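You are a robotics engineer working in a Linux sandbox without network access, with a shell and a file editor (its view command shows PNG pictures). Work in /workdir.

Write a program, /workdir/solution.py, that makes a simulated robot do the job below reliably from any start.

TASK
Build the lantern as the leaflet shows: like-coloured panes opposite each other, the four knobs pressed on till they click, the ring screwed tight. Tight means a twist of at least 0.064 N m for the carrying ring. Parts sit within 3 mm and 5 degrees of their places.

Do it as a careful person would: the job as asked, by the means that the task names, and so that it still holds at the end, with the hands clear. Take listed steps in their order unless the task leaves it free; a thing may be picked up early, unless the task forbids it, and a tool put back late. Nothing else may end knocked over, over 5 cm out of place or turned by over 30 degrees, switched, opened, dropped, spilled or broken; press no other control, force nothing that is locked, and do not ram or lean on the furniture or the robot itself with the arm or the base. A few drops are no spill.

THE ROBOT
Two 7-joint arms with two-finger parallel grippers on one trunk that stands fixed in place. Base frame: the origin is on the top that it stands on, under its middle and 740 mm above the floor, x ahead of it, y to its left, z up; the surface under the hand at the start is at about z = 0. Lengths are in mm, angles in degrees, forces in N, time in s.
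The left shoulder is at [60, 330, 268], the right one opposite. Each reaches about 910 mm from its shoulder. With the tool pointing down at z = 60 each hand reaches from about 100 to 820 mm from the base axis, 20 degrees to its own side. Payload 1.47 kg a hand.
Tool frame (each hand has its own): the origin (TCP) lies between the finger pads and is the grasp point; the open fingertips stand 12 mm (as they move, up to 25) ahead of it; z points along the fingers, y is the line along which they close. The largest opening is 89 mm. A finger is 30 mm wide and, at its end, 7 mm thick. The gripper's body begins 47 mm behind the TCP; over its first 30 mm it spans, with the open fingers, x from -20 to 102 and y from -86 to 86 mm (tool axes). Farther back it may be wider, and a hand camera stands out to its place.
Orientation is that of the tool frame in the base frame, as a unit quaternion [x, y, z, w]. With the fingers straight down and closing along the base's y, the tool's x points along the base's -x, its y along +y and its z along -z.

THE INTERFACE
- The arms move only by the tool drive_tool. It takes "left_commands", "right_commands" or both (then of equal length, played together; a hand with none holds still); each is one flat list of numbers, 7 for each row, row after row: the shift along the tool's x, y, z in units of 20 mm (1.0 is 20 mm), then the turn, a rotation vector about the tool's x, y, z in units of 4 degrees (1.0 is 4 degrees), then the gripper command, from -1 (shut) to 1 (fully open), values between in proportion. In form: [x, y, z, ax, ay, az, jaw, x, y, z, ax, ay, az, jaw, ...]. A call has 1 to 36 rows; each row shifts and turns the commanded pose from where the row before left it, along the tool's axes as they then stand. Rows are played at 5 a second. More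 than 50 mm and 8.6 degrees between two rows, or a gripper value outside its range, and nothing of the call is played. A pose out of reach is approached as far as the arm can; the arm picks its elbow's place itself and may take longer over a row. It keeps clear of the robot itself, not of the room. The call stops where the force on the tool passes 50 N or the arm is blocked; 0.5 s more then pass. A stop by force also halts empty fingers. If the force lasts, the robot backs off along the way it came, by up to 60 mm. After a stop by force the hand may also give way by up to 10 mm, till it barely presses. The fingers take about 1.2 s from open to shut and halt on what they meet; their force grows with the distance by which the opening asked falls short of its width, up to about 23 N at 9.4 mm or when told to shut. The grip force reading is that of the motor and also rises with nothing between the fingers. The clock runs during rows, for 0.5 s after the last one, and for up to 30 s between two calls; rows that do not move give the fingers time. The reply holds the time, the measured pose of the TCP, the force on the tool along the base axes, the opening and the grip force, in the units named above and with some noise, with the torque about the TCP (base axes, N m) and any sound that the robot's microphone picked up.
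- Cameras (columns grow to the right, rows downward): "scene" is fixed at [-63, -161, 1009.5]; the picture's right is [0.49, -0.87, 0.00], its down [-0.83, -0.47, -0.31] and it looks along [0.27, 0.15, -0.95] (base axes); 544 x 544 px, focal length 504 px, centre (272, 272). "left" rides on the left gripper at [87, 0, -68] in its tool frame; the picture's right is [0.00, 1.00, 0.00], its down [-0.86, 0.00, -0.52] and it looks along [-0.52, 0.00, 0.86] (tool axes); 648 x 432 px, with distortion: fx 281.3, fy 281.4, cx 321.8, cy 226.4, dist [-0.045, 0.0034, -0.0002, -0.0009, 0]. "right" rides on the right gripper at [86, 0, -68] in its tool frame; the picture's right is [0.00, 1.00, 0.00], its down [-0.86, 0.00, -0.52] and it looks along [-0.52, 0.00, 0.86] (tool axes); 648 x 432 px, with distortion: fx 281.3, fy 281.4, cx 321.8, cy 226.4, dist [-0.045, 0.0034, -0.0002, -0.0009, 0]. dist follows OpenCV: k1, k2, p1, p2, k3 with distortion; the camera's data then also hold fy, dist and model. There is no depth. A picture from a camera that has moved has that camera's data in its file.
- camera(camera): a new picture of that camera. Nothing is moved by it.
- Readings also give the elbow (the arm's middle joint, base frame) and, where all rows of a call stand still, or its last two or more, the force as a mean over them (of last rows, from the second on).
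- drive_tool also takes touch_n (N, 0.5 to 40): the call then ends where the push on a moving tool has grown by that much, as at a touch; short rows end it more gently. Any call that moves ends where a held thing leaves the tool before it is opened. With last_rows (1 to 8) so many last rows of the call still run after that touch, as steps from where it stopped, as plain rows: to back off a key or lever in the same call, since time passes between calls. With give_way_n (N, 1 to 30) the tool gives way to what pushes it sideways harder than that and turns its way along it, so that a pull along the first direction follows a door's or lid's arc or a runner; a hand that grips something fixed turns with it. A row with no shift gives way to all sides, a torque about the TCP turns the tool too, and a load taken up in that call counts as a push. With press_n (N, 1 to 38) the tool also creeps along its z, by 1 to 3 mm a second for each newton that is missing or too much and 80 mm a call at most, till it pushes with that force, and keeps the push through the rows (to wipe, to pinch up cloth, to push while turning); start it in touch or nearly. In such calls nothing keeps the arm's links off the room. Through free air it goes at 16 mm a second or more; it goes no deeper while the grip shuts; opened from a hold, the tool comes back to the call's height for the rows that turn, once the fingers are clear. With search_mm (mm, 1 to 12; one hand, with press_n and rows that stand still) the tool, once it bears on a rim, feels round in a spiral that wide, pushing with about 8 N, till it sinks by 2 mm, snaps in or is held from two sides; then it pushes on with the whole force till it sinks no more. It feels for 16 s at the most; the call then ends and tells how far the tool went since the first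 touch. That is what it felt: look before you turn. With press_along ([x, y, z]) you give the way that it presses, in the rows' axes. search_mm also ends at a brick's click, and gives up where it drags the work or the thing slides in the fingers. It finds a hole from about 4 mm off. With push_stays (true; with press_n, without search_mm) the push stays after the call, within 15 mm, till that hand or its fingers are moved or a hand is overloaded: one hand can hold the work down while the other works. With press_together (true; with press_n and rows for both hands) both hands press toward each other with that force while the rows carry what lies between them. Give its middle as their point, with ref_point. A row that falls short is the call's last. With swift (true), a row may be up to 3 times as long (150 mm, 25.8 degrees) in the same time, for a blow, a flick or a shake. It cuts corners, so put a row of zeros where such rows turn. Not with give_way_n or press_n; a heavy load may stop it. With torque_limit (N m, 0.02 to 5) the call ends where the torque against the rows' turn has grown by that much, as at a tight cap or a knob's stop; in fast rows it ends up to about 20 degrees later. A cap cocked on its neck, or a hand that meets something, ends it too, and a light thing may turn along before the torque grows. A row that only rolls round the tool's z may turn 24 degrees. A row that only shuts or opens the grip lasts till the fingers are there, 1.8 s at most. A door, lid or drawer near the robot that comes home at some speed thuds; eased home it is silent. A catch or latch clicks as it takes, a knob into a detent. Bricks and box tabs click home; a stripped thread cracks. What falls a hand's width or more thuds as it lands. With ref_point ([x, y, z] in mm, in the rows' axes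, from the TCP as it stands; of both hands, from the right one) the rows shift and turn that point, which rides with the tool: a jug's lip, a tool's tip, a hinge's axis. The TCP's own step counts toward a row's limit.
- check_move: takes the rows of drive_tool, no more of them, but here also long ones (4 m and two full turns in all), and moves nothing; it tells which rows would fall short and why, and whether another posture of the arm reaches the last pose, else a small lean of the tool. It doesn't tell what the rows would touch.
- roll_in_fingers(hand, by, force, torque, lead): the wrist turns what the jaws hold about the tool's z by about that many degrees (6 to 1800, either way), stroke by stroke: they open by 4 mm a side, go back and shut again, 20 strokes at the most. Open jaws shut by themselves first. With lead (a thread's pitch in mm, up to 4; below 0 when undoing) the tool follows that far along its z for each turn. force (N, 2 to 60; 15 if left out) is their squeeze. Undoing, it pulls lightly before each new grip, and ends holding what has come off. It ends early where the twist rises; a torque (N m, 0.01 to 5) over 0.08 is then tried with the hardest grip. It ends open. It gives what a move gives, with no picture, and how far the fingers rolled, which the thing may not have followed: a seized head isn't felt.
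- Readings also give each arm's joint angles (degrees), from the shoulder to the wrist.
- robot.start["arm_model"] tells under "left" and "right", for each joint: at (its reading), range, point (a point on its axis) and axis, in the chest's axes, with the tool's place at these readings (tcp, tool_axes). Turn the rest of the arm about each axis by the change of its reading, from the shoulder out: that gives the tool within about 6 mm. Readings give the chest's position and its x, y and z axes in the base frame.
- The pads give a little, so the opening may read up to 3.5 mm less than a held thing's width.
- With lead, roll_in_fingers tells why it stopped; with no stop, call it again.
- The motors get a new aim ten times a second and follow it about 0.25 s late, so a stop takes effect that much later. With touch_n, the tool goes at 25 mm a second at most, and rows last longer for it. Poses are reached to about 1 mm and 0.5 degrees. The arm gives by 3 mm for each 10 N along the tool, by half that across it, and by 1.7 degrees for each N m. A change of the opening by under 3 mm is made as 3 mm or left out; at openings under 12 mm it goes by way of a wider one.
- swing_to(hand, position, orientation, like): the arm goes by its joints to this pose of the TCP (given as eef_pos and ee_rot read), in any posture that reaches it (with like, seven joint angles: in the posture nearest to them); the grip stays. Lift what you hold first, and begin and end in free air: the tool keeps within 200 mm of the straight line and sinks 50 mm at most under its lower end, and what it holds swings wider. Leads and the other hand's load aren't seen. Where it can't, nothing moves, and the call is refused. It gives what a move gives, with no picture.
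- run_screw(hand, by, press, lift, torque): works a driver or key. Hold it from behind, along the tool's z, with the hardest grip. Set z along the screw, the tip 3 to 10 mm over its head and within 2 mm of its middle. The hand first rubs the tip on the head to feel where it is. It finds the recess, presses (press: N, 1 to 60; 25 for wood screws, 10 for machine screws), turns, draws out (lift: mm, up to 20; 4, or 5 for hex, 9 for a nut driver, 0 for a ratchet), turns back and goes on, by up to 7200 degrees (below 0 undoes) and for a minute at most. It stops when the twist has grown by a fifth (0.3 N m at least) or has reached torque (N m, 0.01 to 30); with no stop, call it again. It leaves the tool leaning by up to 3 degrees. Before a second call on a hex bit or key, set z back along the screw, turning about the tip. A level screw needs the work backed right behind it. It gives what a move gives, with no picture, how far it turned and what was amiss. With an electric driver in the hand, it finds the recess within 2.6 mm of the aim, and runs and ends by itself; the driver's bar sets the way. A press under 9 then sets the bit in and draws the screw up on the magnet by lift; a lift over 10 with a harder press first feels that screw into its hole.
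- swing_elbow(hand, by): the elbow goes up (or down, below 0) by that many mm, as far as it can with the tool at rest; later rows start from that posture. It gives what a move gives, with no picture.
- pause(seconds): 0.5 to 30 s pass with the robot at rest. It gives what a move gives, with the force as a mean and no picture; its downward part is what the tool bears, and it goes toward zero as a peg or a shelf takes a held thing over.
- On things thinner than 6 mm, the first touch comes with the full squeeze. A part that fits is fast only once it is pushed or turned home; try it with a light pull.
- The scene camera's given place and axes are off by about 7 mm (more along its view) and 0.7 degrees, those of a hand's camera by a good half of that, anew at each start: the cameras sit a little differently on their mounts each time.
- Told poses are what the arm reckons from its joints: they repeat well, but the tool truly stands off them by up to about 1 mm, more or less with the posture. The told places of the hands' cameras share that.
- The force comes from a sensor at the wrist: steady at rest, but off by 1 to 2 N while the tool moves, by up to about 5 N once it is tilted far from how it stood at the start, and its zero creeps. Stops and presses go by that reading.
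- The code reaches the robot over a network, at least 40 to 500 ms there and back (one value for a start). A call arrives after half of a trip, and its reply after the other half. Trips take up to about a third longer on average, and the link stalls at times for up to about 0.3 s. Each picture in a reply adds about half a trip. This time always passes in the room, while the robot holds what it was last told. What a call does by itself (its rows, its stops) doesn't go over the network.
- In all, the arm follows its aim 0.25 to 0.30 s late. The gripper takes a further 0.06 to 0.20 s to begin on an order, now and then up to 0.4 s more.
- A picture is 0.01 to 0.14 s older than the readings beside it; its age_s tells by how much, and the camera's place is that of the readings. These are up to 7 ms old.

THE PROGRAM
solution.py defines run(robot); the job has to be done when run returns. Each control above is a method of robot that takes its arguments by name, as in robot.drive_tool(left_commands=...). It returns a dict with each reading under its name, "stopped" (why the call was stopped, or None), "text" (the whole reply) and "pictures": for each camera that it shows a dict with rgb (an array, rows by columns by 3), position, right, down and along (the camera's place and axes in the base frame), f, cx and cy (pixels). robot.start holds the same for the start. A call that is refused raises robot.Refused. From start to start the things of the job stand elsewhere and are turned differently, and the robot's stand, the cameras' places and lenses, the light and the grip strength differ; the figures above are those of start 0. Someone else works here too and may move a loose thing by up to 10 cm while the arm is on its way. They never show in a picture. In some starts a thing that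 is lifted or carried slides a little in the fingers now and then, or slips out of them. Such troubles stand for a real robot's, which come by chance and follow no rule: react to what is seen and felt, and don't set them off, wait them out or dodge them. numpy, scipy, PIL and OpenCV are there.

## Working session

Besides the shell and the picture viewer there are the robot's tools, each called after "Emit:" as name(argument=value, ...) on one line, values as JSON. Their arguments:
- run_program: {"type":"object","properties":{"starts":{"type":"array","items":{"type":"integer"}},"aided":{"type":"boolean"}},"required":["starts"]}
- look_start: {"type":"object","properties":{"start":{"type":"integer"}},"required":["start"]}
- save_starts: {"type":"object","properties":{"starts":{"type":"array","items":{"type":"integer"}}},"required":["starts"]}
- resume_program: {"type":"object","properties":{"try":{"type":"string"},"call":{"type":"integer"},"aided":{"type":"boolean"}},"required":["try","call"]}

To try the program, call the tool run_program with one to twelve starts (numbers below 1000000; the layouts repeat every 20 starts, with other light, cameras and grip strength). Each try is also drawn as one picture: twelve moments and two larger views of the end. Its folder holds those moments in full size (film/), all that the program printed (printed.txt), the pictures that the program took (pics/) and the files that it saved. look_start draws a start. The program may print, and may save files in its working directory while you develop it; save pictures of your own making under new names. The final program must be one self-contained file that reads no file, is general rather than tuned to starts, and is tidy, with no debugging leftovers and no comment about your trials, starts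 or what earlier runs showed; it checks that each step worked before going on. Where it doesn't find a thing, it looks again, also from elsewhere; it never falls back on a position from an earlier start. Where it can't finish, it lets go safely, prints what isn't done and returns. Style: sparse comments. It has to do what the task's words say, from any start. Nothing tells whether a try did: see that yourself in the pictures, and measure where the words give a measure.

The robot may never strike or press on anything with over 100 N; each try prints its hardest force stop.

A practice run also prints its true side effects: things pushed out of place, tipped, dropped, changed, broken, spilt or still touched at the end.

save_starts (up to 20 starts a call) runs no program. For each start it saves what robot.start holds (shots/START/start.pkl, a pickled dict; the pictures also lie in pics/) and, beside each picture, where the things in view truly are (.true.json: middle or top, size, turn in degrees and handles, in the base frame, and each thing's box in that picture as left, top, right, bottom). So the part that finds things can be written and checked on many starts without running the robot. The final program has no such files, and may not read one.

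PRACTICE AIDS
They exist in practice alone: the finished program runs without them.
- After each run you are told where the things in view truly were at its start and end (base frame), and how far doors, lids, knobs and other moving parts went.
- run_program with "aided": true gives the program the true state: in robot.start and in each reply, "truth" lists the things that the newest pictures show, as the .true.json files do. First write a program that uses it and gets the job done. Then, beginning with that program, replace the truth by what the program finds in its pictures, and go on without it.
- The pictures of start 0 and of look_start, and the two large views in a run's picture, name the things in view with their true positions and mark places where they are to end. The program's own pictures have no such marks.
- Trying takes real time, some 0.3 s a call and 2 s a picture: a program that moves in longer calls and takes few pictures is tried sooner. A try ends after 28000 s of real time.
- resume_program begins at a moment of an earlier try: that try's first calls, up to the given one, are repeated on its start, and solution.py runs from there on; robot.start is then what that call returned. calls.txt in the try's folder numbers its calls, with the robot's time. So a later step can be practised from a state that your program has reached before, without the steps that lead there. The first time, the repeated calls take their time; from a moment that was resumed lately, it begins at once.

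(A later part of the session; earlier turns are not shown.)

```bash
cd /workdir; cat src/p9.py; cat dev/dbg.py; cat dev/lib.py; cat dev/lg.sh dev/rep.py dev/sh.py
```

```text
# ---------------------------------------------------------------- the job

PITCH = 1
TIGHT = 0.095


class Seat:
    """A place in the plinth's frame, and the part that has been put there."""

    def __init__(self, kind, pose, red=False):
        self.kind, self.pose, self.red = kind, pose, red
        self.part, self.fast, self.misses, self.turned = None, False, 0, 0

    @property
    def filled(self):
        return self.part is not None and self.part.state == 'fitted'

    @property
    def done(self):
        return self.filled and (self.fast or self.kind not in (KNOB, RING))


def lantern_seats():
    return ([Seat(BURNER, shift(z=PLINTH_HEIGHT))]
            + [Seat(POST, shift(43 * i, 43 * j, 22)) for i, j in CORNERS]
            + [Seat(PANE, turn(z=yaw) @ shift(0, 43, PLINTH_HEIGHT), yaw % 180 > 0) for yaw in (90, 270, 0, 180)]
            + [Seat(ROOF, shift(z=133))]
            + [Seat(KNOB, shift(43 * i, 43 * j, 138)) for i, j in CORNERS]
            + [Seat(RING, shift(z=193))])


class Job(Porter):
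    """Builds the lantern, one step after the other."""

    def __init__(self, robot):
        super().__init__(robot)
        self.refused = robot.Refused
        self.seats, self.tidied = lantern_seats(), []

    # ---- the plinth and the room around it

    def choose_site(self):
        """A place on the tray for the lantern, square to it and as far from the small parts as can be."""
        scene = self.scene
        small = scene.small_parts()
        stuck = [part for part in small if not any(self.routes_to(part, any_grasps(part), 1))]
        yaw = 90 * round(heading((inverse(scene.tray) @ self.plinth.pose)[:3, 0]) / 90)

        def cost(site):
            gaps = [(block(site, 64, 0, 99).distance(part.middle) - part.kind.half.max(), part in stuck) for part in small]
            return (((site[0, 3] - 300) / 25) ** 2 + (site[1, 3] / 90) ** 2 + apart(site, self.plinth.pose) / 150
                    + sum((1 + 9 * hard) * (3 * (gap < 10) + 2 * ramp(gap, 70, 10)) for gap, hard in gaps))

        def works(site):
            posts = [box for seat in self.seats if seat.kind is POST for box in Part(POST, site @ seat.pose).boxes()]
            grasps = [upright_grasps(pane)[0].tool for pane in scene.of(PANE)]
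            return (block(site, 64, 0, 99).distance(moved(scene.tray, (*PEGS[0], 20))) > 10
                    and room_along(grasps, cloud_of(22), posts) > 3)

        sites = [scene.tray @ flat(x, y, FELT, yaw) for x in span(-40, 40, 10) for y in span(-60, 70, 10)]
        return next(filter(works, sorted(sites, key=cost)))

    def on_site(self, part):
        points = moved(part.pose, part.kind.points)
        return clearance(points, np.full(len(points), 8), Part(LANTERN, self.site).boxes()) < 0

    def tidy(self, stage):
        """Takes up a small part that lies on the site, or that could not be taken once the lantern stands."""
        for part in self.scene.small_parts():
            if not part.handy:
                later, grasps = self.scene.later(part.kind, self.site), chain(fitting_grasps(part), any_grasps(part))
                part.handy = not self.on_site(part) and any(pick_routes(later, self.hands, part, grasps, 1.1))
                log('TIDY', part.kind.name, part.middle) if not part.handy else None  #D
                if not part.handy and len(self.shunned) < 4 and self.pick_anyhow(part):
                    return
        self.tidied.append(stage)

    def plan(self):
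        self.site = self.choose_site()
        log('SITE', ps(self.site), 'plinth', ps(self.plinth.pose))  #D

    def plinth_ways(self):
        """Free ways for the plinth to its site, the lowest first; on the lowest it is only lightened and slid."""
        scene, pose = self.scene, self.plinth.pose
        start = flat(*pose[:2, 3], FELT, heading(pose[:3, 0]))
        end = min((self.site @ turn(z=yaw) for yaw in range(0, 360, 90)), key=lambda pose: length(rotation_between(start, pose)))
        sagging, boxes = (PLINTH.cloud - 6 * UP, np.zeros(len(PLINTH.cloud))), scene.things([self.plinth])
        least = min(5, room_along([start], sagging, boxes) - 0.5, room_along([end], sagging, boxes) - 0.5)
        stops = [between(start, end, 0.5) @ shift(*place) for place in grid(span(-150, 150, 30), span(-150, 150, 30), [0])]
        stops = [stop @ turn(*rotation_between(stop, other)) for stop in stops + [start, end] for other in (stop, start, end)
                 if scene.from_edge(stop[:3, 3]) < max(-10, scene.from_edge(start[:3, 3]) + 1)]
        stops.sort(key=lambda stop: round(apart(start, stop) + apart(stop, end)))
        for height in (2, 12, 24, 34, 56, 90)[int(scene.from_edge(start[:3, 3]) > 35):]:
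            ways = ([raised(pose, height) for pose in (start, stop, end)] for stop in stops)
            yield from islice((way for way in ways if room_along(through(way, 10), sagging, boxes, least) >= least), 5)

    def can_carry(self, hand, joints, tools):
        return (room_along(through(tools, 15), cloud_of(42), self.scene.obstacles([self.plinth], hand), 0) >= 0
                and follow(self.scene, hand, joints, through(tools, 60)) is not None)

    def set_plinth(self):
        scene, plinth = self.scene, self.plinth
        if plinth.state == 'lost':
            self.search(plinth)
        if plinth.state == 'lost':
            raise Failed('the plinth is not found')
        if any(map(self.on_site, scene.small_parts())):
            self.site, self.tidied = None, []
            raise Failed('the site is not free')
        if plinth.state == 'held':
            self.set_down(self.loaded())
        routes = list(self.routes_to(plinth, upright_grasps(plinth), 24))
        hand = self.grab(plinth, (route for way in self.plinth_ways() for route in routes if not route.hand.bars(route.goal, route.joints) and self.can_carry(
            route.hand, route.joints, [route.top] + [pose @ inverse(route.grasp.held) for pose in way])), plinth)
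        ways = ([pose @ inverse(hand.held) for pose in way] for way in self.plinth_ways())
        way = next((way for way in ways if self.can_carry(hand, hand.joints, way) and hand.can_go(*way)), None)
        if way is None:
            raise Failed('the plinth cannot be brought to its site')
        log('  way', *[ps(pose @ hand.held) for pose in way])  #D
        for pose, step in zip(way, (2, 6, 6)):
            hand.way_out = [raised(pose, 50), raised(pose, 150)]
            self.move(hand, pose, step=step, twist=2.5)
        self.set_down(hand)
        pose = self.sight(hand.look('plinth_down'), plinth, plinth.pose)
        if pose is None or apart(pose, self.site) > 10:
            plinth.lose(plinth.pose)
            raise Failed('the plinth is not on its site')
        self.site = plinth.pose = flat(*pose[:2, 3], FELT, heading(pose[:3, 0]))
        plinth.state = 'fitted'

    def set_down(self, hand):
        """Lowers the load until what is under it bears it, and lets go."""
        lowest = moved(hand.aim @ hand.held, hand.part.kind.points)[:, 2].min()
        hand.go(raised(hand.aim, -4 - lowest), step=3, touch_n=9 if hand.part is self.plinth else 4)
        hand.way_out = [raised(hand.aim, 55), raised(hand.aim, 170)]
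        self.let_go(hand, hand.opening + 16, 'loose')

    # ---- fitting parts

    def can_fit(self, hand, held, seat):
        return any(seat_routes(self.scene, hand, seat.kind, held, self.plinth.pose @ seat.pose))

    def fetch(self, seat):
        """Picks up a part for a seat, or one that has to be laid down handier first."""
        kind, known = seat.kind, {}

        def suitable(*states):
            return [part for part in self.scene.of(kind, *states) if part.red == seat.red]

        def fits(route):
            key = route.hand, tuple(np.round(route.grasp.held[:3].ravel() * 3))
            if key not in known:
                known[key] = self.can_fit(route.hand, route.grasp.held, seat)
            return known[key]

        def routes(part):
            return self.routes_to(part, fitting_grasps(part), 6, fits)

        parts = suitable('loose', 'racked')
        options = [(route.cost - 3 * part.inspected, index) for index, part in enumerate(parts) for route in islice(routes(part), 1)]
        if options:
            part = parts[min(options)[1]]
            return self.pick(part, routes(part), seat) if part.inspected or kind not in SMALL else self.inspect(part)
        if kind in SMALL and any(self.pick_anyhow(part) for part in sorted(parts, key=lambda part: not part.inspected)):
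            return
        for part in parts:
            if kind in SMALL and not part.inspected:
                return self.inspect(part)
        for part in suitable('lost')[:1]:
            self.search(part)
        raise Failed(f'no {kind.name} can be taken')

    def put_down(self, hand):
        """Lays a small part down for a hand that can fit it."""
        seat = next(seat for seat in self.seats if not seat.done)
        takers = self.hands
        if seat.kind is hand.part.kind and self.plinth.state == 'fitted':
            model = Part(seat.kind, seat.kind.pose((0, 0, 0), 0, seat.kind.lying[0]))
            held = next(fitting_grasps(model)).held
            takers = [taker for taker in sorted(self.hands, key=lambda other: other is not hand) if self.can_fit(taker, held, seat)][:1]
        self.lay_down(hand, takers)

    def mount(self, seat):
        """Fits the part in the hand to its seat."""
        hand, fit = self.loaded(), FITS[seat.kind]
        part = hand.part
        seat.misses += 1
        if part.kind in SMALL and seat.misses % 2 == 0:
            hand.bound_for = None
        routes = seat_routes(self.scene, hand, part.kind, hand.held, self.plinth.pose @ seat.pose)
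        route = self.approach(easiest(routes, 12, self.shunned))
        place = seat.pose @ turn(z=heading((inverse(self.plinth.pose @ seat.pose) @ route.goal @ hand.held)[:3, 0]))
        view = hand.look('over_' + part.kind.name)
        if part.kind not in (KNOB, RING):
            self.sight_load(hand, view)
        else:  #D
            tlog(view, Part(part.kind, view.tool @ hand.held, state='held'))  #D
        self.sight_lantern(hand, view)
        goal = self.plinth.pose @ place @ inverse(hand.held)
        near = raised(goal, fit.hover)
        self.move(hand, near)
        hand.way_out.insert(0, near)
        hand.heard = ''
        self.lower(hand, goal, fit)
        seat.part, seat.fast, seat.turned = part, 'snap' in hand.heard and part.kind is KNOB, 0
        self.let_go(hand, fit.release, 'fitted')
        part.pose = self.plinth.pose @ place
        if part.kind not in (KNOB, RING):
            self.confirm(hand, part)
        else:  #D
            tlog(hand.look('done_' + part.kind.name), part)  #D

    def click(self, seat):
        """Presses a knob home with the shut fingers."""
        knob = seat.part
        route = self.approach(easiest(press_routes(self.scene, self.hands, knob), 1, self.shunned))
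        hand = route.hand
        if route.goal[2, 2] < -0.9:
            self.sight_lantern(hand, hand.look('press'))
        goal = knob.pose @ inverse(route.grasp.held)
        hand.way_out.insert(0, raised(goal, 16))
        self.move(hand, hand.way_out[0])
        rest = hand.force
        hand.go(raised(goal, -8), step=2, touch_n=4)
        log('  tip at %.1f' % (hand.pose[2, 3] - goal[2, 3]))  #D
        if not hand.stopped:
            knob.lose(knob.pose)
            raise Failed('the knob is not on its pin')
        before, hand.heard = hand.pose[2, 3], ''
        for force in (25, 32, 38):
            if not hand.heard:
                self.press(hand, force, rest)
        if 'snap' not in hand.heard or 'pop' in hand.heard:
            self.move(hand, raised(goal, 6), step=4)
            hand.go(raised(goal, -8), step=2, touch_n=4)
            log('  tip now at %.1f' % (hand.pose[2, 3] - goal[2, 3]))  #D
            if not hand.stopped or hand.pose[2, 3] > max(before - 1.2, goal[2, 3] - 1.5):
                raise Failed('the knob does not click')
        seat.fast = True
        self.move(hand, hand.way_out[0], step=8)
        hand.way_out.pop(0)

    def stroke(self, hand, rest, most):
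        """Turns the ring, in small steps where it resists; gives the angle and whether it is tight."""
        start, angle, careful, twists = hand.aim, 0, 0, [0]
        while angle < (most + 20 if careful else most - 3):
            if careful:
                hand.go(hand.aim @ turn(z=1.2), wait=2)
                careful -= 1
                twists.append(hand.torque[2] - rest)
                if twists[-1] > 1.5 * TIGHT or min(twists[-2:]) > TIGHT:
                    return angle, True
            else:
                step = min(60, most - angle)
                hand.go(hand.aim @ shift(z=PITCH * step / 400) @ turn(z=step), twist=10, torque_limit=0.05)
                careful = 30 if hand.stopped else 0
            angle = (rotation_between(start, hand.aim)[2] + 90) % 360 - 90
        return angle, False

    def screw(self, seat):
        """Turns the ring down by its hoop, stroke by stroke, until it is tight."""
        ring = seat.part
        route = self.approach(self.routes_to(ring, [grasp._replace(opening=46) for grasp in upright_grasps(ring)], 4))
        hand, ring.pose = route.hand, route.grasp.tool @ route.grasp.held
        view = hand.look('ring')
        self.sight_lantern(hand, view)
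        tlog(view, ring)  #D
        self.reach(route, ring)
        for _ in range(20):
            if hand.roll > 60:
                for _ in range(2):
                    self.move(hand, hand.aim @ turn(z=-90), twist=22)
            hand.drive(hand.still(3))
            rest = hand.torque[2]
            hand.grip(0)
            if hand.opening < 3:
                hand.grip(46)
                ring.lose(ring.pose)
                raise Failed('the ring is not on its thread')
            angle, tight = self.stroke(hand, rest, min(180, 95 - hand.roll))
            seat.turned += angle
            ring.pose = ring.pose @ shift(z=-PITCH * angle / 360) @ turn(z=-angle)
            hand.grip(46)
            log('  turned %.0f' % seat.turned, tight, 'roll %.0f' % hand.roll)  #D
            if tight:
                tlog(hand.look('tight'), ring)  #D
                seat.fast = seat.turned > 3 * 360
                break
        if not seat.fast:
            raise Failed('the ring does not go down on its thread')

    # ---- the order of the steps

    def next_step(self):
        """The first thing that remains to be done, with its arguments; None once the lantern is built."""
        hand = self.loaded()
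        seat = next((seat for seat in self.seats if not seat.done), None)
        if not self.surveyed:
            return self.survey,
        if hand and hand.part is self.plinth:
            return self.set_plinth,
        if hand:
            return (self.mount, hand.bound_for) if hand.bound_for and self.plinth.state == 'fitted' else (self.put_down, hand)
        if seat is None:
            return None
        for part in self.scene.parts:
            if part.state == 'lost' and not part.sought:
                return self.search, part
        if self.site is None:
            return self.plan,
        stage = seat.kind if self.plinth.state == 'fitted' else PLINTH
        if stage not in self.tidied + [POST, KNOB, RING]:
            return self.tidy, stage
        if stage is PLINTH:
            return self.set_plinth,
        if not seat.filled:
            return self.fetch, seat
        return self.click if seat.kind is KNOB else self.screw, seat

    def progress(self):
        return self.surveyed + (self.surveyed and self.plinth.state == 'fitted') + sum(seat.done for seat in self.seats)

    def build(self):
        """Takes the steps until the lantern stands or too many of them have led nowhere."""
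        best, steps, failures, trouble = 0, 0, 0, 'the steps lead nowhere'
        while step := self.next_step():
            if steps > 45 or failures > 12:
                raise Failed(trouble)
            steps, self.route = steps + 1, None
            for hand in self.hands:
                hand.may_flip, hand.barred = failures > 3, hand.barred * (steps > 1 and failures % 5 < 4)
            log('STEP', step[0].__name__, *[getattr(getattr(a, 'kind', a), 'name', '') for a in step[1:]], '@%.0f' % self.hands[0].reply['time'])  #D
            try:
                step[0](*step[1:])
            except (Failed, self.refused) as error:
                log('FAILED', error)  #D
                failures, trouble = failures + 1, error
                self.shunned += [self.route] * bool(self.route)
            if self.progress() > best:
                best, steps, failures, self.shunned = self.progress(), 0, 0, []

    def finish(self):
        """Puts down what is still held and takes the hands away."""
        for attempt in range(4):
            with suppress(Failed, self.refused):
                hand = self.loaded()
                if hand and (hand.part is self.plinth or attempt > 1):
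                    self.set_down(hand)
                elif hand and hand.part.kind in SMALL:
                    self.lay_down(hand, [])
                elif hand:
                    self.put_back(hand)
                for hand in self.hands:
                    self.park(hand)

    def undone(self):
        return ', '.join(dict.fromkeys(seat.kind.name for seat in self.seats if not seat.done))


def run(robot):
    job = Job(robot)
    try:
        job.build()
    except Failed as error:
        print(f'Not done: {job.undone()} ({error}).')
    finally:
        job.finish()
import pickle, time
np.set_printoptions(suppress=True,linewidth=170,precision=1)
LOG=open('log.txt','w');NPIC=[0];SCENE=[None]
def log(*a): print(*a,file=LOG,flush=True)
def ps(p): return '(%.1f %.1f %.1f | yaw %.1f tilt %.1f dir %.0f)'%(*p[:3,3],heading(p[:3,0]),tilt(p),heading(p[:3,2]))
def note(h,o):
    r=h.reply;ex=[l.split('; the commanded pose')[0].replace('the force on the tool changed by as much as was asked','touch') for l in r['text'].split('\n') if not l.startswith(('left_','right_','chest','time','left joints','right joints'))]
    log('  %5.1f'%r['time'],h.name[0],h.pose[:3,3],'e',h.pose[:3,3]-h.aim[:3,3],'F',h.force,'Tz',h.torque[2],'op',h.opening,{k:v for k,v in o.items() if k!='press_along'} or '',*ex)
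def keep(h,r,v,tag):
    NPIC[0]+=1;n='%03d_%s'%(NPIC[0],tag);r=dict(r);r['state']={k:x for k,x in h.reply.items() if k not in('pictures','text','truth')}
    r['fix']=h.lens.fix.copy();r['felt']=h.lens.felt.copy();r['held']=h.held;S=SCENE[0];r['scene']=dict(tray=S.tray,leaflet=S.leaflet,parts=[(p.kind.name,p.pose,p.state,p.leaning,p.red) for p in S.parts]);r['offset']=np.median(h.lens.offsets,0);v.truth=r.get('truth');v.name=n
    pickle.dump(r,open(n+'.pkl','wb'));log('  pic',n)
def tlog(vs,p):
    vs=vs if isinstance(vs,list) else [vs];k={'ring':'carrying'}.get(p.kind.name,p.kind.name)
    T=[t for v in vs for t in (getattr(v,'truth',None) or []) if k in t['name']];s='  %s %s%s at %s tilt %.0f dir %.0f'%(p.state,p.kind.name,' LEAN'*bool(p.leaning),p.middle,tilt(p.pose),heading(p.pose[:3,2]))
    if T:
        t=min(T,key=lambda t:length(p.middle-t['centre']));s+=' TRUE d %s tilt %s yaw %s'%(p.middle-t['centre'],t.get('tilt'),t['yaw'])
    log(s)
import pickle,glob,sys,time,re,os
sys.path.insert(0,'/workdir/dev')
from mont import mont
for _f in sorted(glob.glob('/workdir/src/p*.py')): exec(compile(open(_f).read(),_f,'exec'))
VERB=[0]
def tlog(*a): pass
def log(*a):
    if VERB[0]: print(*a)
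np.set_printoptions(suppress=True,linewidth=170,precision=2)
def LV(n,lenses):
    r=pickle.load(open(n if n.endswith('.pkl') else '/workdir/runs/'+n+'.pkl','rb'));h,c=list(r['pictures'].items())[0]
    st=r['state'];v=View(c,lenses.setdefault(h,Lens()),np.array(st[h+'_eef_pos']),st[h+'_opening']);v.truth=r.get('truth');v.hand=h;v.state=st;v.name=n;return v
def draw(v,X,s=2,box=None,col=(255,0,255),m=12,size=None):
    uv=v.project(np.asarray(X)[:,:3]);im=v.rgb[:,:,::-1]
    if box is None: box=(0,0,im.shape[1],im.shape[0])
    if box=='auto':
        lo=np.clip(uv.min(0)-m,0,[640,424]).astype(int);hi=np.maximum((uv.max(0)+m).astype(int),lo+8);box=(*lo,*hi)
    im=np.ascontiguousarray(im[box[1]:box[3],box[0]:box[2]])
    if size: s=size/max(im.shape[:2])
    im=cv2.resize(im,None,fx=s,fy=s,interpolation=cv2.INTER_CUBIC)
    for u in ((uv-box[:2]+.5)*s-.5).clip(-99,3000): cv2.circle(im,(int(u[0]*16),int(u[1]*16)),12,col,-1,cv2.LINE_AA,4)
    return im
def cut(v,o,a,b,ar,br,s=10,step=5,gamma=.8):
    i=np.arange(ar[0],ar[1],1/s);j=np.arange(br[1],br[0],-1/s)
    X=np.array(o,float)+i[None,:,None]*np.array(a,float)+j[:,None,None]*np.array(b,float)
    uv=v.project(X).astype(np.float32)
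    im=cv2.remap(v.rgb[:,:,::-1].copy(),uv[...,0],uv[...,1],cv2.INTER_CUBIC)
    im=(255*(im/255.)**gamma).astype(np.uint8);ov=im.copy()
    for x in range(-(-ar[0]//step)*step,ar[1],step):
        X=int((x-ar[0])*s);cv2.line(ov,(X,0),(X,im.shape[0]),(255,255,0),1);cv2.putText(im,str(x),(X+2,12),0,.38,(0,255,255),1)
    for y in range(-(-br[0]//step)*step,br[1],step):
        Y=int((br[1]-y)*s);cv2.line(ov,(0,Y),(im.shape[1],Y),(255,255,0),1);cv2.putText(im,str(y),(2,Y-2),0,.38,(0,255,255),1)
    return cv2.addWeighted(im,.75,ov,.25,0)
def TT(v,k): return [t for t in v.truth if k in t['name']]
def tpose(t): return flat(*t['centre'][:2],t['foot_top_z'][0],t['yaw'])
def ps(p): return '(%.1f %.1f %.1f | yaw %.1f tilt %.1f dir %.0f)'%(*p[:3,3],heading(p[:3,0]),tilt(p),heading(p[:3,2]))
def RV(run,n):
    f=glob.glob('/workdir/runs/%s/%03d_*.pkl'%(run,n))[0];r=pickle.load(open(f,'rb'));h,c=list(r['pictures'].items())[0];st=r['state']
    L=Lens();L.fix=r['fix'];L.offsets=[r['offset']]*9;L.felt=r.get('felt',L.felt);v=View(c,L,np.array(st[h+'_eef_pos']),st[h+'_opening']);v.truth=r.get('truth');v.hand=h;v.state=st;v.name=f;v.held=r.get('held');v.scene=r.get('scene');return v
KINDS={k.name:k for k in (KNOB,RING,BURNER,POST,PANE,ROOF,PLINTH)}
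def SC(v):
    S=Scene([(60,330),(60,-330)]);S.tray=v.scene['tray'];S.leaflet=v.scene['leaflet']
    for k,p,s,l,r in v.scene['parts']: S.parts.append(Part(KINDS[k],p,state=s));S.parts[-1].leaning=l;S.parts[-1].red=r
    return S
# dev/lg.sh RUN [all]  : log without the motion lines
if [ -z "$2" ]; then grep -vE '^ +[0-9]+\.[0-9] [lr] \[|^  pic|^ route|ident|redness' runs/$1/log.txt | cut -c1-200; else cut -c1-260 runs/$1/log.txt; fi
def rep(f,*pairs):
    f='/workdir/src/%s.py'%f;s=open(f).read()
    for a,b in zip(pairs[::2],pairs[1::2]):
        assert s.count(a)==1,(f,s.count(a),a)
        s=s.replace(a,b)
    open(f,'w').write(s)
def between(f,a,b,new):
    f='/workdir/src/%s.py'%f;s=open(f).read();i=s.index(a);j=s.index(b,i) if b else len(s)
    open(f,'w').write(s[:i]+new+s[j:])
# python3 dev/sh.py RUN n1 n2 ... -> pics/m.png
import sys;sys.path.insert(0,'/workdir/dev')
from lib import *
a=sys.argv[1:];run=None;ims=[]
for x in a:
    if 'start' in x: run=x;continue
    v=RV(run,int(x));im=v.rgb[:,:,::-1].copy();cv2.putText(im,run[4:]+' '+os.path.basename(v.name)[:-4],(4,14),0,.5,(0,255,255),1);ims.append(im)
while len(ims)%2 and len(ims)>1: ims.append(ims[0]*0)
cv2.imwrite('/workdir/pics/m.png',np.vstack([np.hstack(ims[i:i+2]) for i in range(0,len(ims),2)]))
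```

```bash
cd /workdir; for s in 100 113 117; do echo == $s; grep -n "FAILED" runs/022_start$s/log.txt | head -8; done; grep -n "STEP fetch pane" runs/022_start113/log.txt | head -5; ls runs/022_start113 | head -100 | tr '\n' ' '
```

```text
== 100
443:FAILED the pane does not go into its seat
456:FAILED the pane slipped
607:FAILED no pane can be taken
667:FAILED no pane can be taken
722:FAILED no pane can be taken
780:FAILED no pane can be taken
832:FAILED no pane can be taken
895:FAILED no pane can be taken
== 113
451:FAILED the pane slipped
620:FAILED no pane can be taken
683:FAILED no pane can be taken
742:FAILED no pane can be taken
799:FAILED no pane can be taken
860:FAILED no pane can be taken
919:FAILED no pane can be taken
974:FAILED no pane can be taken
== 117
118:FAILED the plinth slipped
422:FAILED the post does not go into its seat
455:FAILED the post is not in its seat
527:FAILED the post does not go into its seat
542:FAILED the post does not go into its seat
557:FAILED the post does not go into its seat
572:FAILED the post does not go into its seat
587:FAILED the post does not go into its seat
342:STEP fetch pane @338
373:STEP fetch pane @376
405:STEP fetch pane @414
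437:STEP fetch pane @453
562:STEP fetch pane @553
001_fingers.pkl 002_fingers.pkl 003_fingers.pkl 004_fingers.pkl 005_sweep.pkl 006_sweep.pkl 007_sweep.pkl 008_sweep.pkl 009_sweep.pkl 010_sweep.pkl 011_sweep.pkl 012_sweep.pkl 013_sweep.pkl 014_sweep.pkl 015_sweep.pkl 016_sweep.pkl 017_view.pkl 018_view.pkl 019_view.pkl 020_view.pkl 021_view.pkl 022_view.pkl 023_grab_plinth.pkl 024_plinth_down.pkl 025_view.pkl 026_view.pkl 027_grab_burner.pkl 028_view.pkl 029_view.pkl 030_grab_burner.pkl 031_over_burner.pkl 032_done_burner.pkl 033_grab_post.pkl 034_over_post.pkl 035_done_post.pkl 036_grab_post.pkl 037_over_post.pkl 038_done_post.pkl 039_grab_post.pkl 040_over_post.pkl 041_done_post.pkl 042_grab_post.pkl 043_over_post.pkl 044_done_post.pkl 045_over_pane.pkl 046_done_pane.pkl 047_over_pane.pkl 048_done_pane.pkl 049_over_pane.pkl 050_done_pane.pkl 051_view.pkl 052_view.pkl 053_view.pkl 054_sweep.pkl 055_sweep.pkl 056_sweep.pkl 057_sweep.pkl 058_sweep.pkl 059_sweep.pkl 060_sweep.pkl 061_sweep.pkl 062_sweep.pkl 063_sweep.pkl 064_sweep.pkl 065_sweep.pkl 066_sweep.pkl 067_sweep.pkl 068_sweep.pkl 069_sweep.pkl 070_sweep.pkl 071_sweep.pkl 072_sweep.pkl 073_sweep.pkl 074_sweep.pkl 075_sweep.pkl 076_sweep.pkl 077_sweep.pkl 078_sweep.pkl 079_sweep.pkl 080_sweep.pkl 081_sweep.pkl 082_sweep.pkl 083_sweep.pkl 084_sweep.pkl 085_sweep.pkl 086_sweep.pkl 087_sweep.pkl 088_sweep.pkl 089_sweep.pkl 090_sweep.pkl 091_sweep.pkl 092_sweep.pkl 093_sweep.pkl 094_sweep.pkl 095_sweep.pkl 096_sweep.pkl 097_sweep.pkl 098_sweep.pkl 099_sweep.pkl 100_sweep.pkl 
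```

```bash
cd /workdir; sed -n 405,462p runs/022_start113/log.txt | cut -c1-250; echo; sed -n 420,470p runs/022_start100/log.txt | cut -c1-250
```

```text
STEP fetch pane @414
 route left cost 1.8 (370.8 -266.8 96.8 | yaw -0.1 tilt 180.0 dir 72) [ 62.  56.  -0.  23.  -0. 100.  62.]
  415.9 l [333.3  66.  278.5] e [ 0.1 -0.8  0.3] F [ 0.2 -0.4  0.4] Tz 0.0 op 22.8 
  418.8 l [ 370.3 -265.8  277.6] e [-0.5  1.  -0.9] F [-0.1 -0.4 -0.2] Tz 0.0 op 22.8 {'swing': [62.0, 56.0, -0.0, 23.0, -0.0, 100.0, 62.0]}
  420.9 l [ 370.3 -265.5  151.7] e [-0.5  1.3 -0.1] F [-0.2 -0.2 -0.1] Tz 0.0 op 22.8 
  421.8 l [ 370.5 -265.8  151.6] e [-0.3  1.  -0.2] F [-0.1 -0.4 -0.1] Tz -0.01 op 22.8 
  422.9 l [ 370.4 -266.1  132.6] e [-0.4  0.7  0.1] F [-0.2  0.  -0.1] Tz 0.01 op 22.8 
  425.4 l [ 370.3 -265.5   95.9] e [-0.5  1.3 -0.9] F [-0.1 -0.2 -0.3] Tz -0.01 op 22.8 {'touch_n': 5}
  426.9 l [ 370.1 -267.2   96.5] e [-0.7 -0.4 -0.3] F [ 0.4 -3.1 -0.2] Tz 0.04 op 3.2 
  427.8 l [ 370.1 -267.2   96.6] e [-0.7 -0.4 -0.2] F [ 0.4 -3.1 -0.2] Tz 0.04 op 3.2 
  429.5 l [ 370.5 -265.5  117.8] e [-0.3  1.3 -1. ] F [-0.2 -0.2 -0.8] Tz -0.01 op 3.2 
  431.0 l [ 370.  -265.7  151. ] e [-0.8  1.1 -0.8] F [-0.2 -0.4 -1.1] Tz 0.0 op 3.2 
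STEP mount pane @431
 route left cost 0.9 (290.7 111.0 130.3 | yaw -0.5 tilt 179.4 dir -112) [ 43. -32.  -0. 138.   1.  74.  42.]
  432.7 l [ 370.5 -265.4  277.5] e [-0.3  1.4 -1. ] F [-0.1 -0.1 -1.5] Tz 0.0 op 3.2 
  435.8 l [290.1 111.1 278.2] e [-0.6  0.1 -0.1] F [-0.2 -0.3 -0.5] Tz -0.01 op 3.2 {'swing': [43.0, -32.0, -0.0, 138.0, 1.0, 74.0, 42.0]}
  437.0 l [290.9 111.3 258.3] e [ 0.2  0.3 -0. ] F [-0.4 -0.2 -0.8] Tz -0.01 op 3.2 
  pic 049_over_pane
  load pane [-0.3  0.  -0.5] [-0.  0.  0.] q 1.00
  held pane at [291.  110.1 225.3] tilt 0 dir -125 TRUE d [ 0.  -0.9  0.3] tilt 1 yaw -1.0
  lantern [ 0. -0.  0.] -0.1 matched 0.69 1
  438.3 l [290.8 111.1 257.3] e [-0.2  0.1 -0.5] F [-0.2 -0.3 -0.7] Tz 0.0 op 3.2 
  440.2 l [291.2 110.8 227.8] e [ 0.2 -0.2 -0. ] F [ 0.  -0.3 -0.7] Tz 0.0 op 3.2 {'touch_n': 6}
  441.9 l [291.4 110.8 217.5] e [ 0.4 -0.2 -0.3] F [-0.1 -0.1 -0.8] Tz 0.0 op 3.2 {'touch_n': 6}
  448.1 l [290.9 110.2 130. ] e [-0.1 -0.8  8.2] F [-0.4  0.   0.4] Tz 0.01 op 3.2 {'touch_n': 6} stopped in row 28 (left hand): touch
  probe 0.0 0.0 short by 0.2 [-0.2  0.3  1.1]
  449.4 l [290.9 110.2 130. ] e [0. 0. 0.] F [ 0.   0.1 -0.1] Tz 0.01 op 22.8 
  450.9 l [290.6 110.5 154.8] e [-0.3  0.1 -0.2] F [ 0.  -0.1 -0.5] Tz 0.0 op 22.8 
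  452.6 l [290.5 110.9 257.6] e [-0.5 -0.1 -0.2] F [ 0.  -0.3 -0.4] Tz -0.01 op 22.8 
  pic 050_done_pane
  fitted pane at [291.4 110.2  96.5] tilt 0 dir 0 TRUE d [-0.6  1.2 -0.5] tilt 0 yaw -1.0
  verify [ 0.4 -0.6  0.1] tilt 0.0 matched 0.87
STEP fetch pane @453
 route right cost 3.2 (370.7 -316.8 96.8 | yaw -0.1 tilt 180.0 dir 72) [  2. -33.  -0. 139.   0.  74.   3.]
  454.1 l [290.  111.5 278.1] e [-0.7  0.5 -0.2] F [ 0.  -0.1 -0.4] Tz 0.0 op 22.8 
  458.9 l [249.5 540.2 399.6] e [-0.5  0.2 -0.4] F [ 0.2 -0.1 -0.4] Tz 0.0 op 22.8 {'swing': [-17.0, -38.0, -19.0, 120.0, -12.0, 97.0, -153.0]}
  462.8 r [ 370.8 -316.8  278.6] e [0.1 0.  0.1] F [ 0.9 -0.7  0.3] Tz 0.01 op 88.8 {'swing': [2.0, -33.0, -0.0, 139.0, 0.0, 74.0, 3.0]}
  464.8 r [ 370.8 -316.9  278.7] e [ 0.1 -0.1  0.2] F [ 0.8 -0.6  0.4] Tz 0.01 op 22.8 
  466.7 r [ 370.8 -316.7  151.8] e [0.1 0.1 0. ] F [ 0.9 -0.6  0.5] Tz 0.01 op 22.8 
  467.6 r [ 370.8 -316.7  152. ] e [0.1 0.1 0.2] F [ 1.  -0.5  0.5] Tz 0.01 op 22.8 
  468.7 r [ 370.8 -316.9  132.5] e [ 0.1 -0.1 -0. ] F [ 0.9 -0.6  0.5] Tz 0.01 op 22.8 
  471.2 r [ 370.4 -317.2   96.4] e [-0.3 -0.4 -0.4] F [ 0.8 -0.6  0.3] Tz 0.01 op 22.8 {'touch_n': 5}
  472.7 r [ 370.1 -317.7   96.5] e [-0.6 -0.9 -0.3] F [ 1.1 -3.3  0.2] Tz 0.08 op 3.6 
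  473.6 r [ 370.1 -317.7   96.5] e [-0.6 -0.9 -0.3] F [ 1.1 -3.4  0.3] Tz 0.09 op 3.6 
  475.3 r [ 370.5 -316.7  118.4] e [-0.2  0.1 -0.4] F [ 0.9 -0.6 -0.4] Tz 0.0 op 3.2 
  476.8 r [ 370.5 -316.4  151.7] e [-0.2  0.4 -0.1] F [ 1.  -0.7  0.4] Tz 0.01 op 0.0  stopped in row 4 (right hand): the held thing left the tool
FAILED the pane slipped
STEP search pane @459
 route right cost 0.3 (409.1 -316.5 207.2 | yaw -0.0 tilt 172.0 dir -0) [  2. -29.   0. 148.  -0.  53.   3.]
  481.8 r [ 409.3 -317.1  207.4] e [ 0.2 -0.6  0.2] F [ 0.7 -0.6  0.3] Tz 0.01 op 0.0 
  483.9 r [ 408.9 -316.9  207.2] e [-0.2 -0.4 -0. ] F [ 0.7 -0.5  0.3] Tz 0.0 op 88.8 
  pic 051_view
 route right cost 1.2 (371.2 -278.6 207.2 | yaw 90.0 tilt 172.0 dir 90) [  5. -31.  -0. 148.   9.  63. -90.]
  487.7 r [ 371.5 -278.5  207.6] e [0.3 0.1 0.4] F [ 0.9 -0.6  0.5] Tz 0.02 op 88.8 
  pic 052_view
 route right cost 1.2 (371.2 -354.5 207.2 | yaw -90.0 tilt 172.0 dir -90) [  0. -31.   0. 148.  -9.  64.  95.]
  488.9 r [ 370.8 -278.3  217.2] e [-0.4  0.3 -0. ] F [ 0.8 -0.7  0.3] Tz 0.02 op 88.8 
  493.2 r [ 371.5 -354.6  217.1] e [ 0.3 -0.1 -0.1] F [ 0.9 -0.7  0.3] Tz -0.01 op 88.8 {'swing': [0.0, -31.0, 0.0, 148.0, -9.0, 64.0, 95.0]}

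STEP fetch pane @442
 route left cost 0.9 (320.9 -167.6 96.8 | yaw -180.0 tilt 180.0 dir 147) [  62.   17.   -0.   87.    0.   76. -118.]
  447.3 l [ 320.5 -167.   150.9] e [-0.4  0.6 -0.9] F [-0.1  0.3  0.3] Tz 0.0 op 22.7 
  448.2 l [ 320.5 -167.   151. ] e [-0.4  0.6 -0.8] F [-0.1  0.4  0.3] Tz 0.0 op 22.7 
  449.2 l [ 320.  -166.7  131.7] e [-0.9  0.9 -0.8] F [0.2 0.2 0.3] Tz 0.01 op 22.7 
  451.7 l [ 320.6 -167.1   96. ] e [-0.3  0.5 -0.8] F [0.  0.1 0.4] Tz 0.01 op 22.7 {'touch_n': 5}
  453.2 l [ 320.6 -167.5   96.1] e [-0.3  0.1 -0.7] F [ 0.1 -1.   0.4] Tz 0.05 op 3.2 
  454.1 l [ 320.6 -167.5   96.1] e [-0.3  0.1 -0.7] F [ 0.  -1.2  0.4] Tz 0.06 op 3.5 
  455.8 l [ 320.7 -166.4  118. ] e [-0.2  1.2 -0.8] F [-0.1  0.4 -0.2] Tz 0.0 op 3.2 
  457.2 l [ 320.4 -167.   151.4] e [-0.5  0.6 -0.4] F [-0.1  0.1  0.1] Tz 0.0 op 1.6 
STEP mount pane @457
 route left cost 0.6 (291.0 98.8 129.8 | yaw -180.0 tilt 179.7 dir 135) [  45.  -29.    0.  136.    0.   74. -135.]
  458.9 l [ 320.2 -166.8  277.5] e [-0.7  0.8 -1. ] F [ 0.1  0.4 -0.5] Tz 0.01 op 1.6 
  460.7 l [290.6  98.8 277.7] e [-0.4 -0.  -0.1] F [ 0.2  0.1 -0.5] Tz 0.0 op 1.6 {'swing': [45.0, -29.0, 0.0, 136.0, 0.0, 74.0, -135.0]}
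  461.9 l [291.2  98.9 258.1] e [0.2 0.1 0.3] F [-0.1  0.4 -0.4] Tz 0.01 op 1.6 
  pic 051_over_pane
  load pane [ 2.  -0.   1.5] [0. 0. 0.] q 1.00
  held pane at [289.3  99.3 223.4] tilt 0 dir 92 TRUE d [ 9.3  1.3 44.4] tilt 20 yaw 0.0
  lantern [-1.   0.2  0.7] -0.3 matched 0.62 1
  463.0 l [292.2  98.7 259.1] e [ 0.1 -0.3 -0.2] F [-0.1  0.1 -0.3] Tz 0.01 op 1.6 
  464.4 l [292.2  98.6 254.1] e [ 0.1 -0.4 24.8] F [-0.9  0.3  0.5] Tz 0.01 op 1.6 {'touch_n': 6} stopped in row 4 (left hand): touch
  probe 0.0 0.0 short by 122.8 [-0.8  0.2  0.8]
  465.4 l [292.3  98.2 258.1] e [ 0.1 -0.4  0. ] F [-0.2  0.2 -0.3] Tz 0.0 op 1.6 
FAILED the pane does not go into its seat
STEP mount pane @465
 route left cost 1.9 (288.8 99.6 131.3 | yaw -0.3 tilt 179.7 dir -45) [ 45. -30.   0. 137.   0.  73.  45.]
  466.4 l [292.5  99.1 259.1] e [ 0.4  0.1 -0.2] F [-0.2  0.4 -0.4] Tz 0.0 op 1.6 
  467.2 l [290.1  98.8 277.3] e [-0.9 -0.  -0.5] F [-0.1  0.4 -0.1] Tz 0.01 op 1.6 
  471.6 l [289.2  99.8 279.2] e [ 0.4  0.2 -0.1] F [-0.1  0.5 -0.4] Tz 0.01 op 1.6 {'swing': [45.0, -30.0, 0.0, 137.0, 0.0, 73.0, 45.0]}
  472.8 l [288.2  99.6 259.3] e [-0.6 -0.  -0. ] F [-0.2  0.1 -0.5] Tz 0.0 op 1.6 
  pic 052_over_pane
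  load pane [-0.  -0.  10.5] [-0.  0. -0.] q 1.00
  held pane at [290.   99.5 214.2] tilt 0 dir -53 TRUE d [-8.  -2.5 34.2] tilt 22 yaw -179.0
  lantern [ 0.8 -0.   0. ] 0.2 matched 0.60 1
  473.9 l [289.6  99.4 270.4] e [ 0.2 -0.2  0.6] F [-0.3  0.5 -0.5] Tz 0.0 op 1.6 
  475.6 l [290.3  99.1 254.8] e [ 0.9 -0.5 15. ] F [-0.1  0.4  0.3] Tz 0.0 op 0.0 {'touch_n': 6} stopped in row 5 (left hand): touch
FAILED the pane slipped
STEP search pane @478
 route left cost 0.6 (318.0 71.7 207.2 | yaw -45.0 tilt 172.0 dir -45) [ 45. -26.   0. 146.  -0.  52.   0.]
  481.2 l [316.9  71.8 207.2] e [-1.1  0.1 -0. ] F [-0.2  0.5  0.3] Tz 0.0 op 0.0 
  483.2 l [316.9  71.8 207.1] e [-1.1  0.1 -0.1] F [-0.2  0.5  0.4] Tz 0.0 op 88.8 
  pic 053_view
 route left cost 0.7 (318.0 125.4 207.2 | yaw 45.0 tilt 172.0 dir 45) [ 43. -27.   0. 145.  -9.  62.  92.]
  486.9 l [318.4 125.  207.6] e [ 0.4 -0.4  0.4] F [0.  0.6 0.2] Tz 0.0 op 88.8 
  pic 054_view
 route left cost 1.6 (264.3 71.7 207.2 | yaw -135.0 tilt 172.0 dir -135) [ 47. -27.  -0. 145.   9.  62. -92.]
  487.9 l [318.  125.8 217.3] e [-0.   0.4  0.1] F [-0.1  0.3  0. ] Tz 0.0 op 88.8 
  492.4 l [264.3  72.  217.6] e [-0.   0.3  0.4] F [0.  0.3 0.4] Tz 0.0 op 88.8 {'swing': [47.0, -27.0, -0.0, 145.0, 9.0, 62.0, -92.0]}
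  493.5 l [264.7  71.7 207.6] e [0.4 0.  0.4] F [-0.2  0.2  0.5] Tz 0.01 op 88.8 
  pic 055_view
  ident knob [319.6 140.9  36.2] .5 tilt 95.7 dir 96) lean True 124/161 fill 0.77 con 0.71
```

```bash
cd /workdir; ls dev
```

```text
ba.py
base0.py
c0.pkl
c12.py
cal5.pkl
cal5b.pkl
dbg.py
e1.py
e10.py
e2.py
e3.py
e4.py
e5.py
e6.py
e7.py
e8.py
e9.py
e_drag.py
e_lift.py
found.pkl
kin0.py
lg.sh
lib.py
mk.sh
mk39.py
mock.py
mont.py
mover.py
rep.py
res.py
sh.py
surv.pkl
surv.py
swr.py
t1.py
t10.py
t11.py
t12.py
t13.py
t14.py
t15.py
t16.py
t17.py
t18.py
t19.py
t2.py
t20.py
t21.py
t22.py
t23.py
t24.py
t25.py
t26.py
t27.py
t28.py
t29.py
t3.py
t30.py
t31.py
t32.py
t33.py
t34.py
t35.py
t36.py
t37.py
t38.py
t39.py
t4.py
t40.py
t41.py
t42.py
t43.py
t44.py
t45.py
t46.py
t47.py
t48.py
t49.py
t5.py
t50.py
t51.py
t52.py
t53.py
t54.py
t6.py
t7.py
t8.py
t9.py
vis0.py
wrap0.py
x.py
zoom.py
```

```bash
cd /workdir; for d in runs/01[6-9]_* runs/02*; do [ -f $d/log.txt ] || continue; n=$(grep -c "" $d/log.txt); echo "$(basename $d): $(grep -E 'FAILED the .* slipped' $d/log.txt | awk '{print $3}' | tr '\n' ' ') | $(grep -E '^  load (pane|post|roof)' $d/log.txt | tr -d '[]' | awk '{z=$5; if (z>3||z<-3) printf "%s:%.0f ", $2, z}') | npost $(grep -c 'STEP mount post' $d/log.txt) npane $(grep -c 'STEP mount pane' $d/log.txt)"; done
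```

```text
016_start47:  |  | npost 0 npane 0
017_start42:  |  | npost 0 npane 0
018_start60:  |  | npost 0 npane 0
018_start61:  |  | npost 0 npane 0
018_start62:  |  | npost 0 npane 0
018_start63:  |  | npost 0 npane 0
018_start64:  |  | npost 0 npane 0
018_start65:  |  | npost 4 npane 4
018_start66:  |  | npost 0 npane 0
018_start67:  |  | npost 4 npane 4
018_start68:  |  | npost 4 npane 4
018_start69:  | post:14 post:12  | npost 5 npane 4
018_start70: plinth plinth plinth plinth plinth plinth plinth plinth plinth plinth plinth plinth plinth  |  | npost 0 npane 0
018_start71:  |  | npost 0 npane 0
019_start1:  |  | npost 0 npane 0
019_start10:  |  | npost 0 npane 0
019_start16:  |  | npost 0 npane 0
019_start23:  |  | npost 0 npane 0
019_start3:  |  | npost 0 npane 0
019_start36:  |  | npost 0 npane 0
019_start51:  |  | npost 0 npane 0
019_start70:  |  | npost 0 npane 0
020_start1:  |  | npost 0 npane 0
020_start16:  |  | npost 0 npane 0
020_start3:  |  | npost 0 npane 0
020_start51:  |  | npost 0 npane 0
020_start70:  |  | npost 0 npane 0
021_start81: roof  | post:-6  | npost 4 npane 4
021_start83: plinth ring  |  | npost 4 npane 4
021_start85:  |  | npost 4 npane 4
021_start87:  | roof:-6 roof:-5 roof:7 roof:-6 roof:4 roof:4  | npost 4 npane 4
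021_start88: knob  |  | npost 6 npane 4
021_start89: plinth plinth plinth plinth plinth plinth plinth  |  | npost 4 npane 4
021_start90:  |  | npost 4 npane 4
021_start96:  |  | npost 4 npane 4
022_start100: pane  | pane:10  | npost 4 npane 5
022_start102: plinth plinth  |  | npost 4 npane 4
022_start104: plinth knob  | post:19 pane:6 pane:5  | npost 4 npane 5
022_start106: plinth plinth  |  | npost 4 npane 4
022_start111: knob knob  | pane:4 pane:5  | npost 4 npane 4
022_start112:  |  | npost 4 npane 4
022_start113: pane  | pane:6  | npost 4 npane 3
022_start117: plinth  | post:-10  | npost 15 npane 0
```

```bash
cd /workdir; grep -B2 -E "FAILED the (pane|post|knob|ring|burner|roof) slipped" runs/01[6-9]_*/log.txt runs/02*/log.txt | grep -v "^--" | sed 's#runs/##; s#/log.txt##; s/F \[.*\] Tz//; s/e \[[^]]*\]//' | cut -c1-170
```

```text
021_start81- route left cost 0.7 (290.4 135.5 211.4 | yaw 90.9 tilt 180.0 dir -179) [ 40. -35.  -0. 131.  -0.  84. 131.]
021_start81-  454.0 l [288.2 176.5 293.6]   0.01 op 0.0  heard: thud stopped in row 7 (left hand): the held thing left the tool
021_start81:FAILED the roof slipped
021_start83- route right cost 0.7 (294.5 220.5 41.9 | yaw 158.0 tilt 166.0 dir 158) [ 61.  26.   1.  75.  14.  81. -99.]
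021_start83-  1296.5 r [448.7 106.4 275.2]   -0.03 op 0.0  stopped in row 5 (right hand): the held thing left the tool
021_start83:FAILED the ring slipped
021_start88-  887.9 l [ 233.6 -234.7  280.4]   0.0 op 15.5  head pan, tilt: [-6.2, 61.1] stops so far: 1
021_start88-  892.3 l [ 265.4 -138.   277.6]   0.02 op 0.0 {'swing': [68.0, 16.0, -0.0, 87.0, -5.0, 90.0, 68.0]} head pan, tilt: [-6.2, 61.1] heard: thud stops so far: 1 
021_start88:FAILED the knob slipped
022_start100-  473.9 l [289.6  99.4 270.4]   0.0 op 1.6 
022_start100-  475.6 l [290.3  99.1 254.8]   0.0 op 0.0 {'touch_n': 6} stopped in row 5 (left hand): touch
022_start100:FAILED the pane slipped
022_start104-  882.4 r [243.2  18.4  39.1]   0.02 op 15.6 
022_start104-  883.9 r [243.2  19.4  59.8]   0.01 op 0.0  stopped in row 4 (right hand): the held thing left the tool
022_start104:FAILED the knob slipped
022_start111- route right cost 3.7 (231.6 -6.3 168.5 | yaw -75.3 tilt 90.0 dir 30) [128.   6. -25. 165.  74. -85.  -9.]
022_start111-  944.5 r [294.2 218.4  97. ]   -0.01 op 0.0  stopped in row 1 (right hand): the held thing left the tool
022_start111:FAILED the knob slipped
022_start111- route right cost 3.9 (247.9 -15.6 170.1 | yaw 84.5 tilt 91.9 dir 90) [ -2.   3.  19. 165. -74. -84.  11.]
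022_start111-  994.0 r [296.1 218.9 259.2]   -0.02 op 0.0  heard: thud stopped in row 5 (right hand): the held thing left the tool
022_start111:FAILED the knob slipped
022_start113-  475.3 r [ 370.5 -316.7  118.4]   0.0 op 3.2 
022_start113-  476.8 r [ 370.5 -316.4  151.7]   0.01 op 0.0  stopped in row 4 (right hand): the held thing left the tool
022_start113:FAILED the pane slipped
```

```bash
cd /workdir; python3 dev/sh.py 022_start113 51 52 022_start100 51 53 54 55; ls runs/022_start117/*.pkl | sed -n 28,50p | xargs -n1 basename | tr '\n' ' '
```

```text
028_plinth_down.pkl 029_view.pkl 030_view.pkl 031_grab_burner.pkl 032_view.pkl 033_view.pkl 034_grab_burner.pkl 035_over_burner.pkl 036_done_burner.pkl 037_grab_post.pkl 038_over_post.pkl 039_done_post.pkl 040_grab_post.pkl 041_over_post.pkl 042_done_post.pkl 043_grab_post.pkl 044_over_post.pkl 045_over_post.pkl 046_done_post.pkl 047_view.pkl 048_view.pkl 049_view.pkl 050_view.pkl 
```

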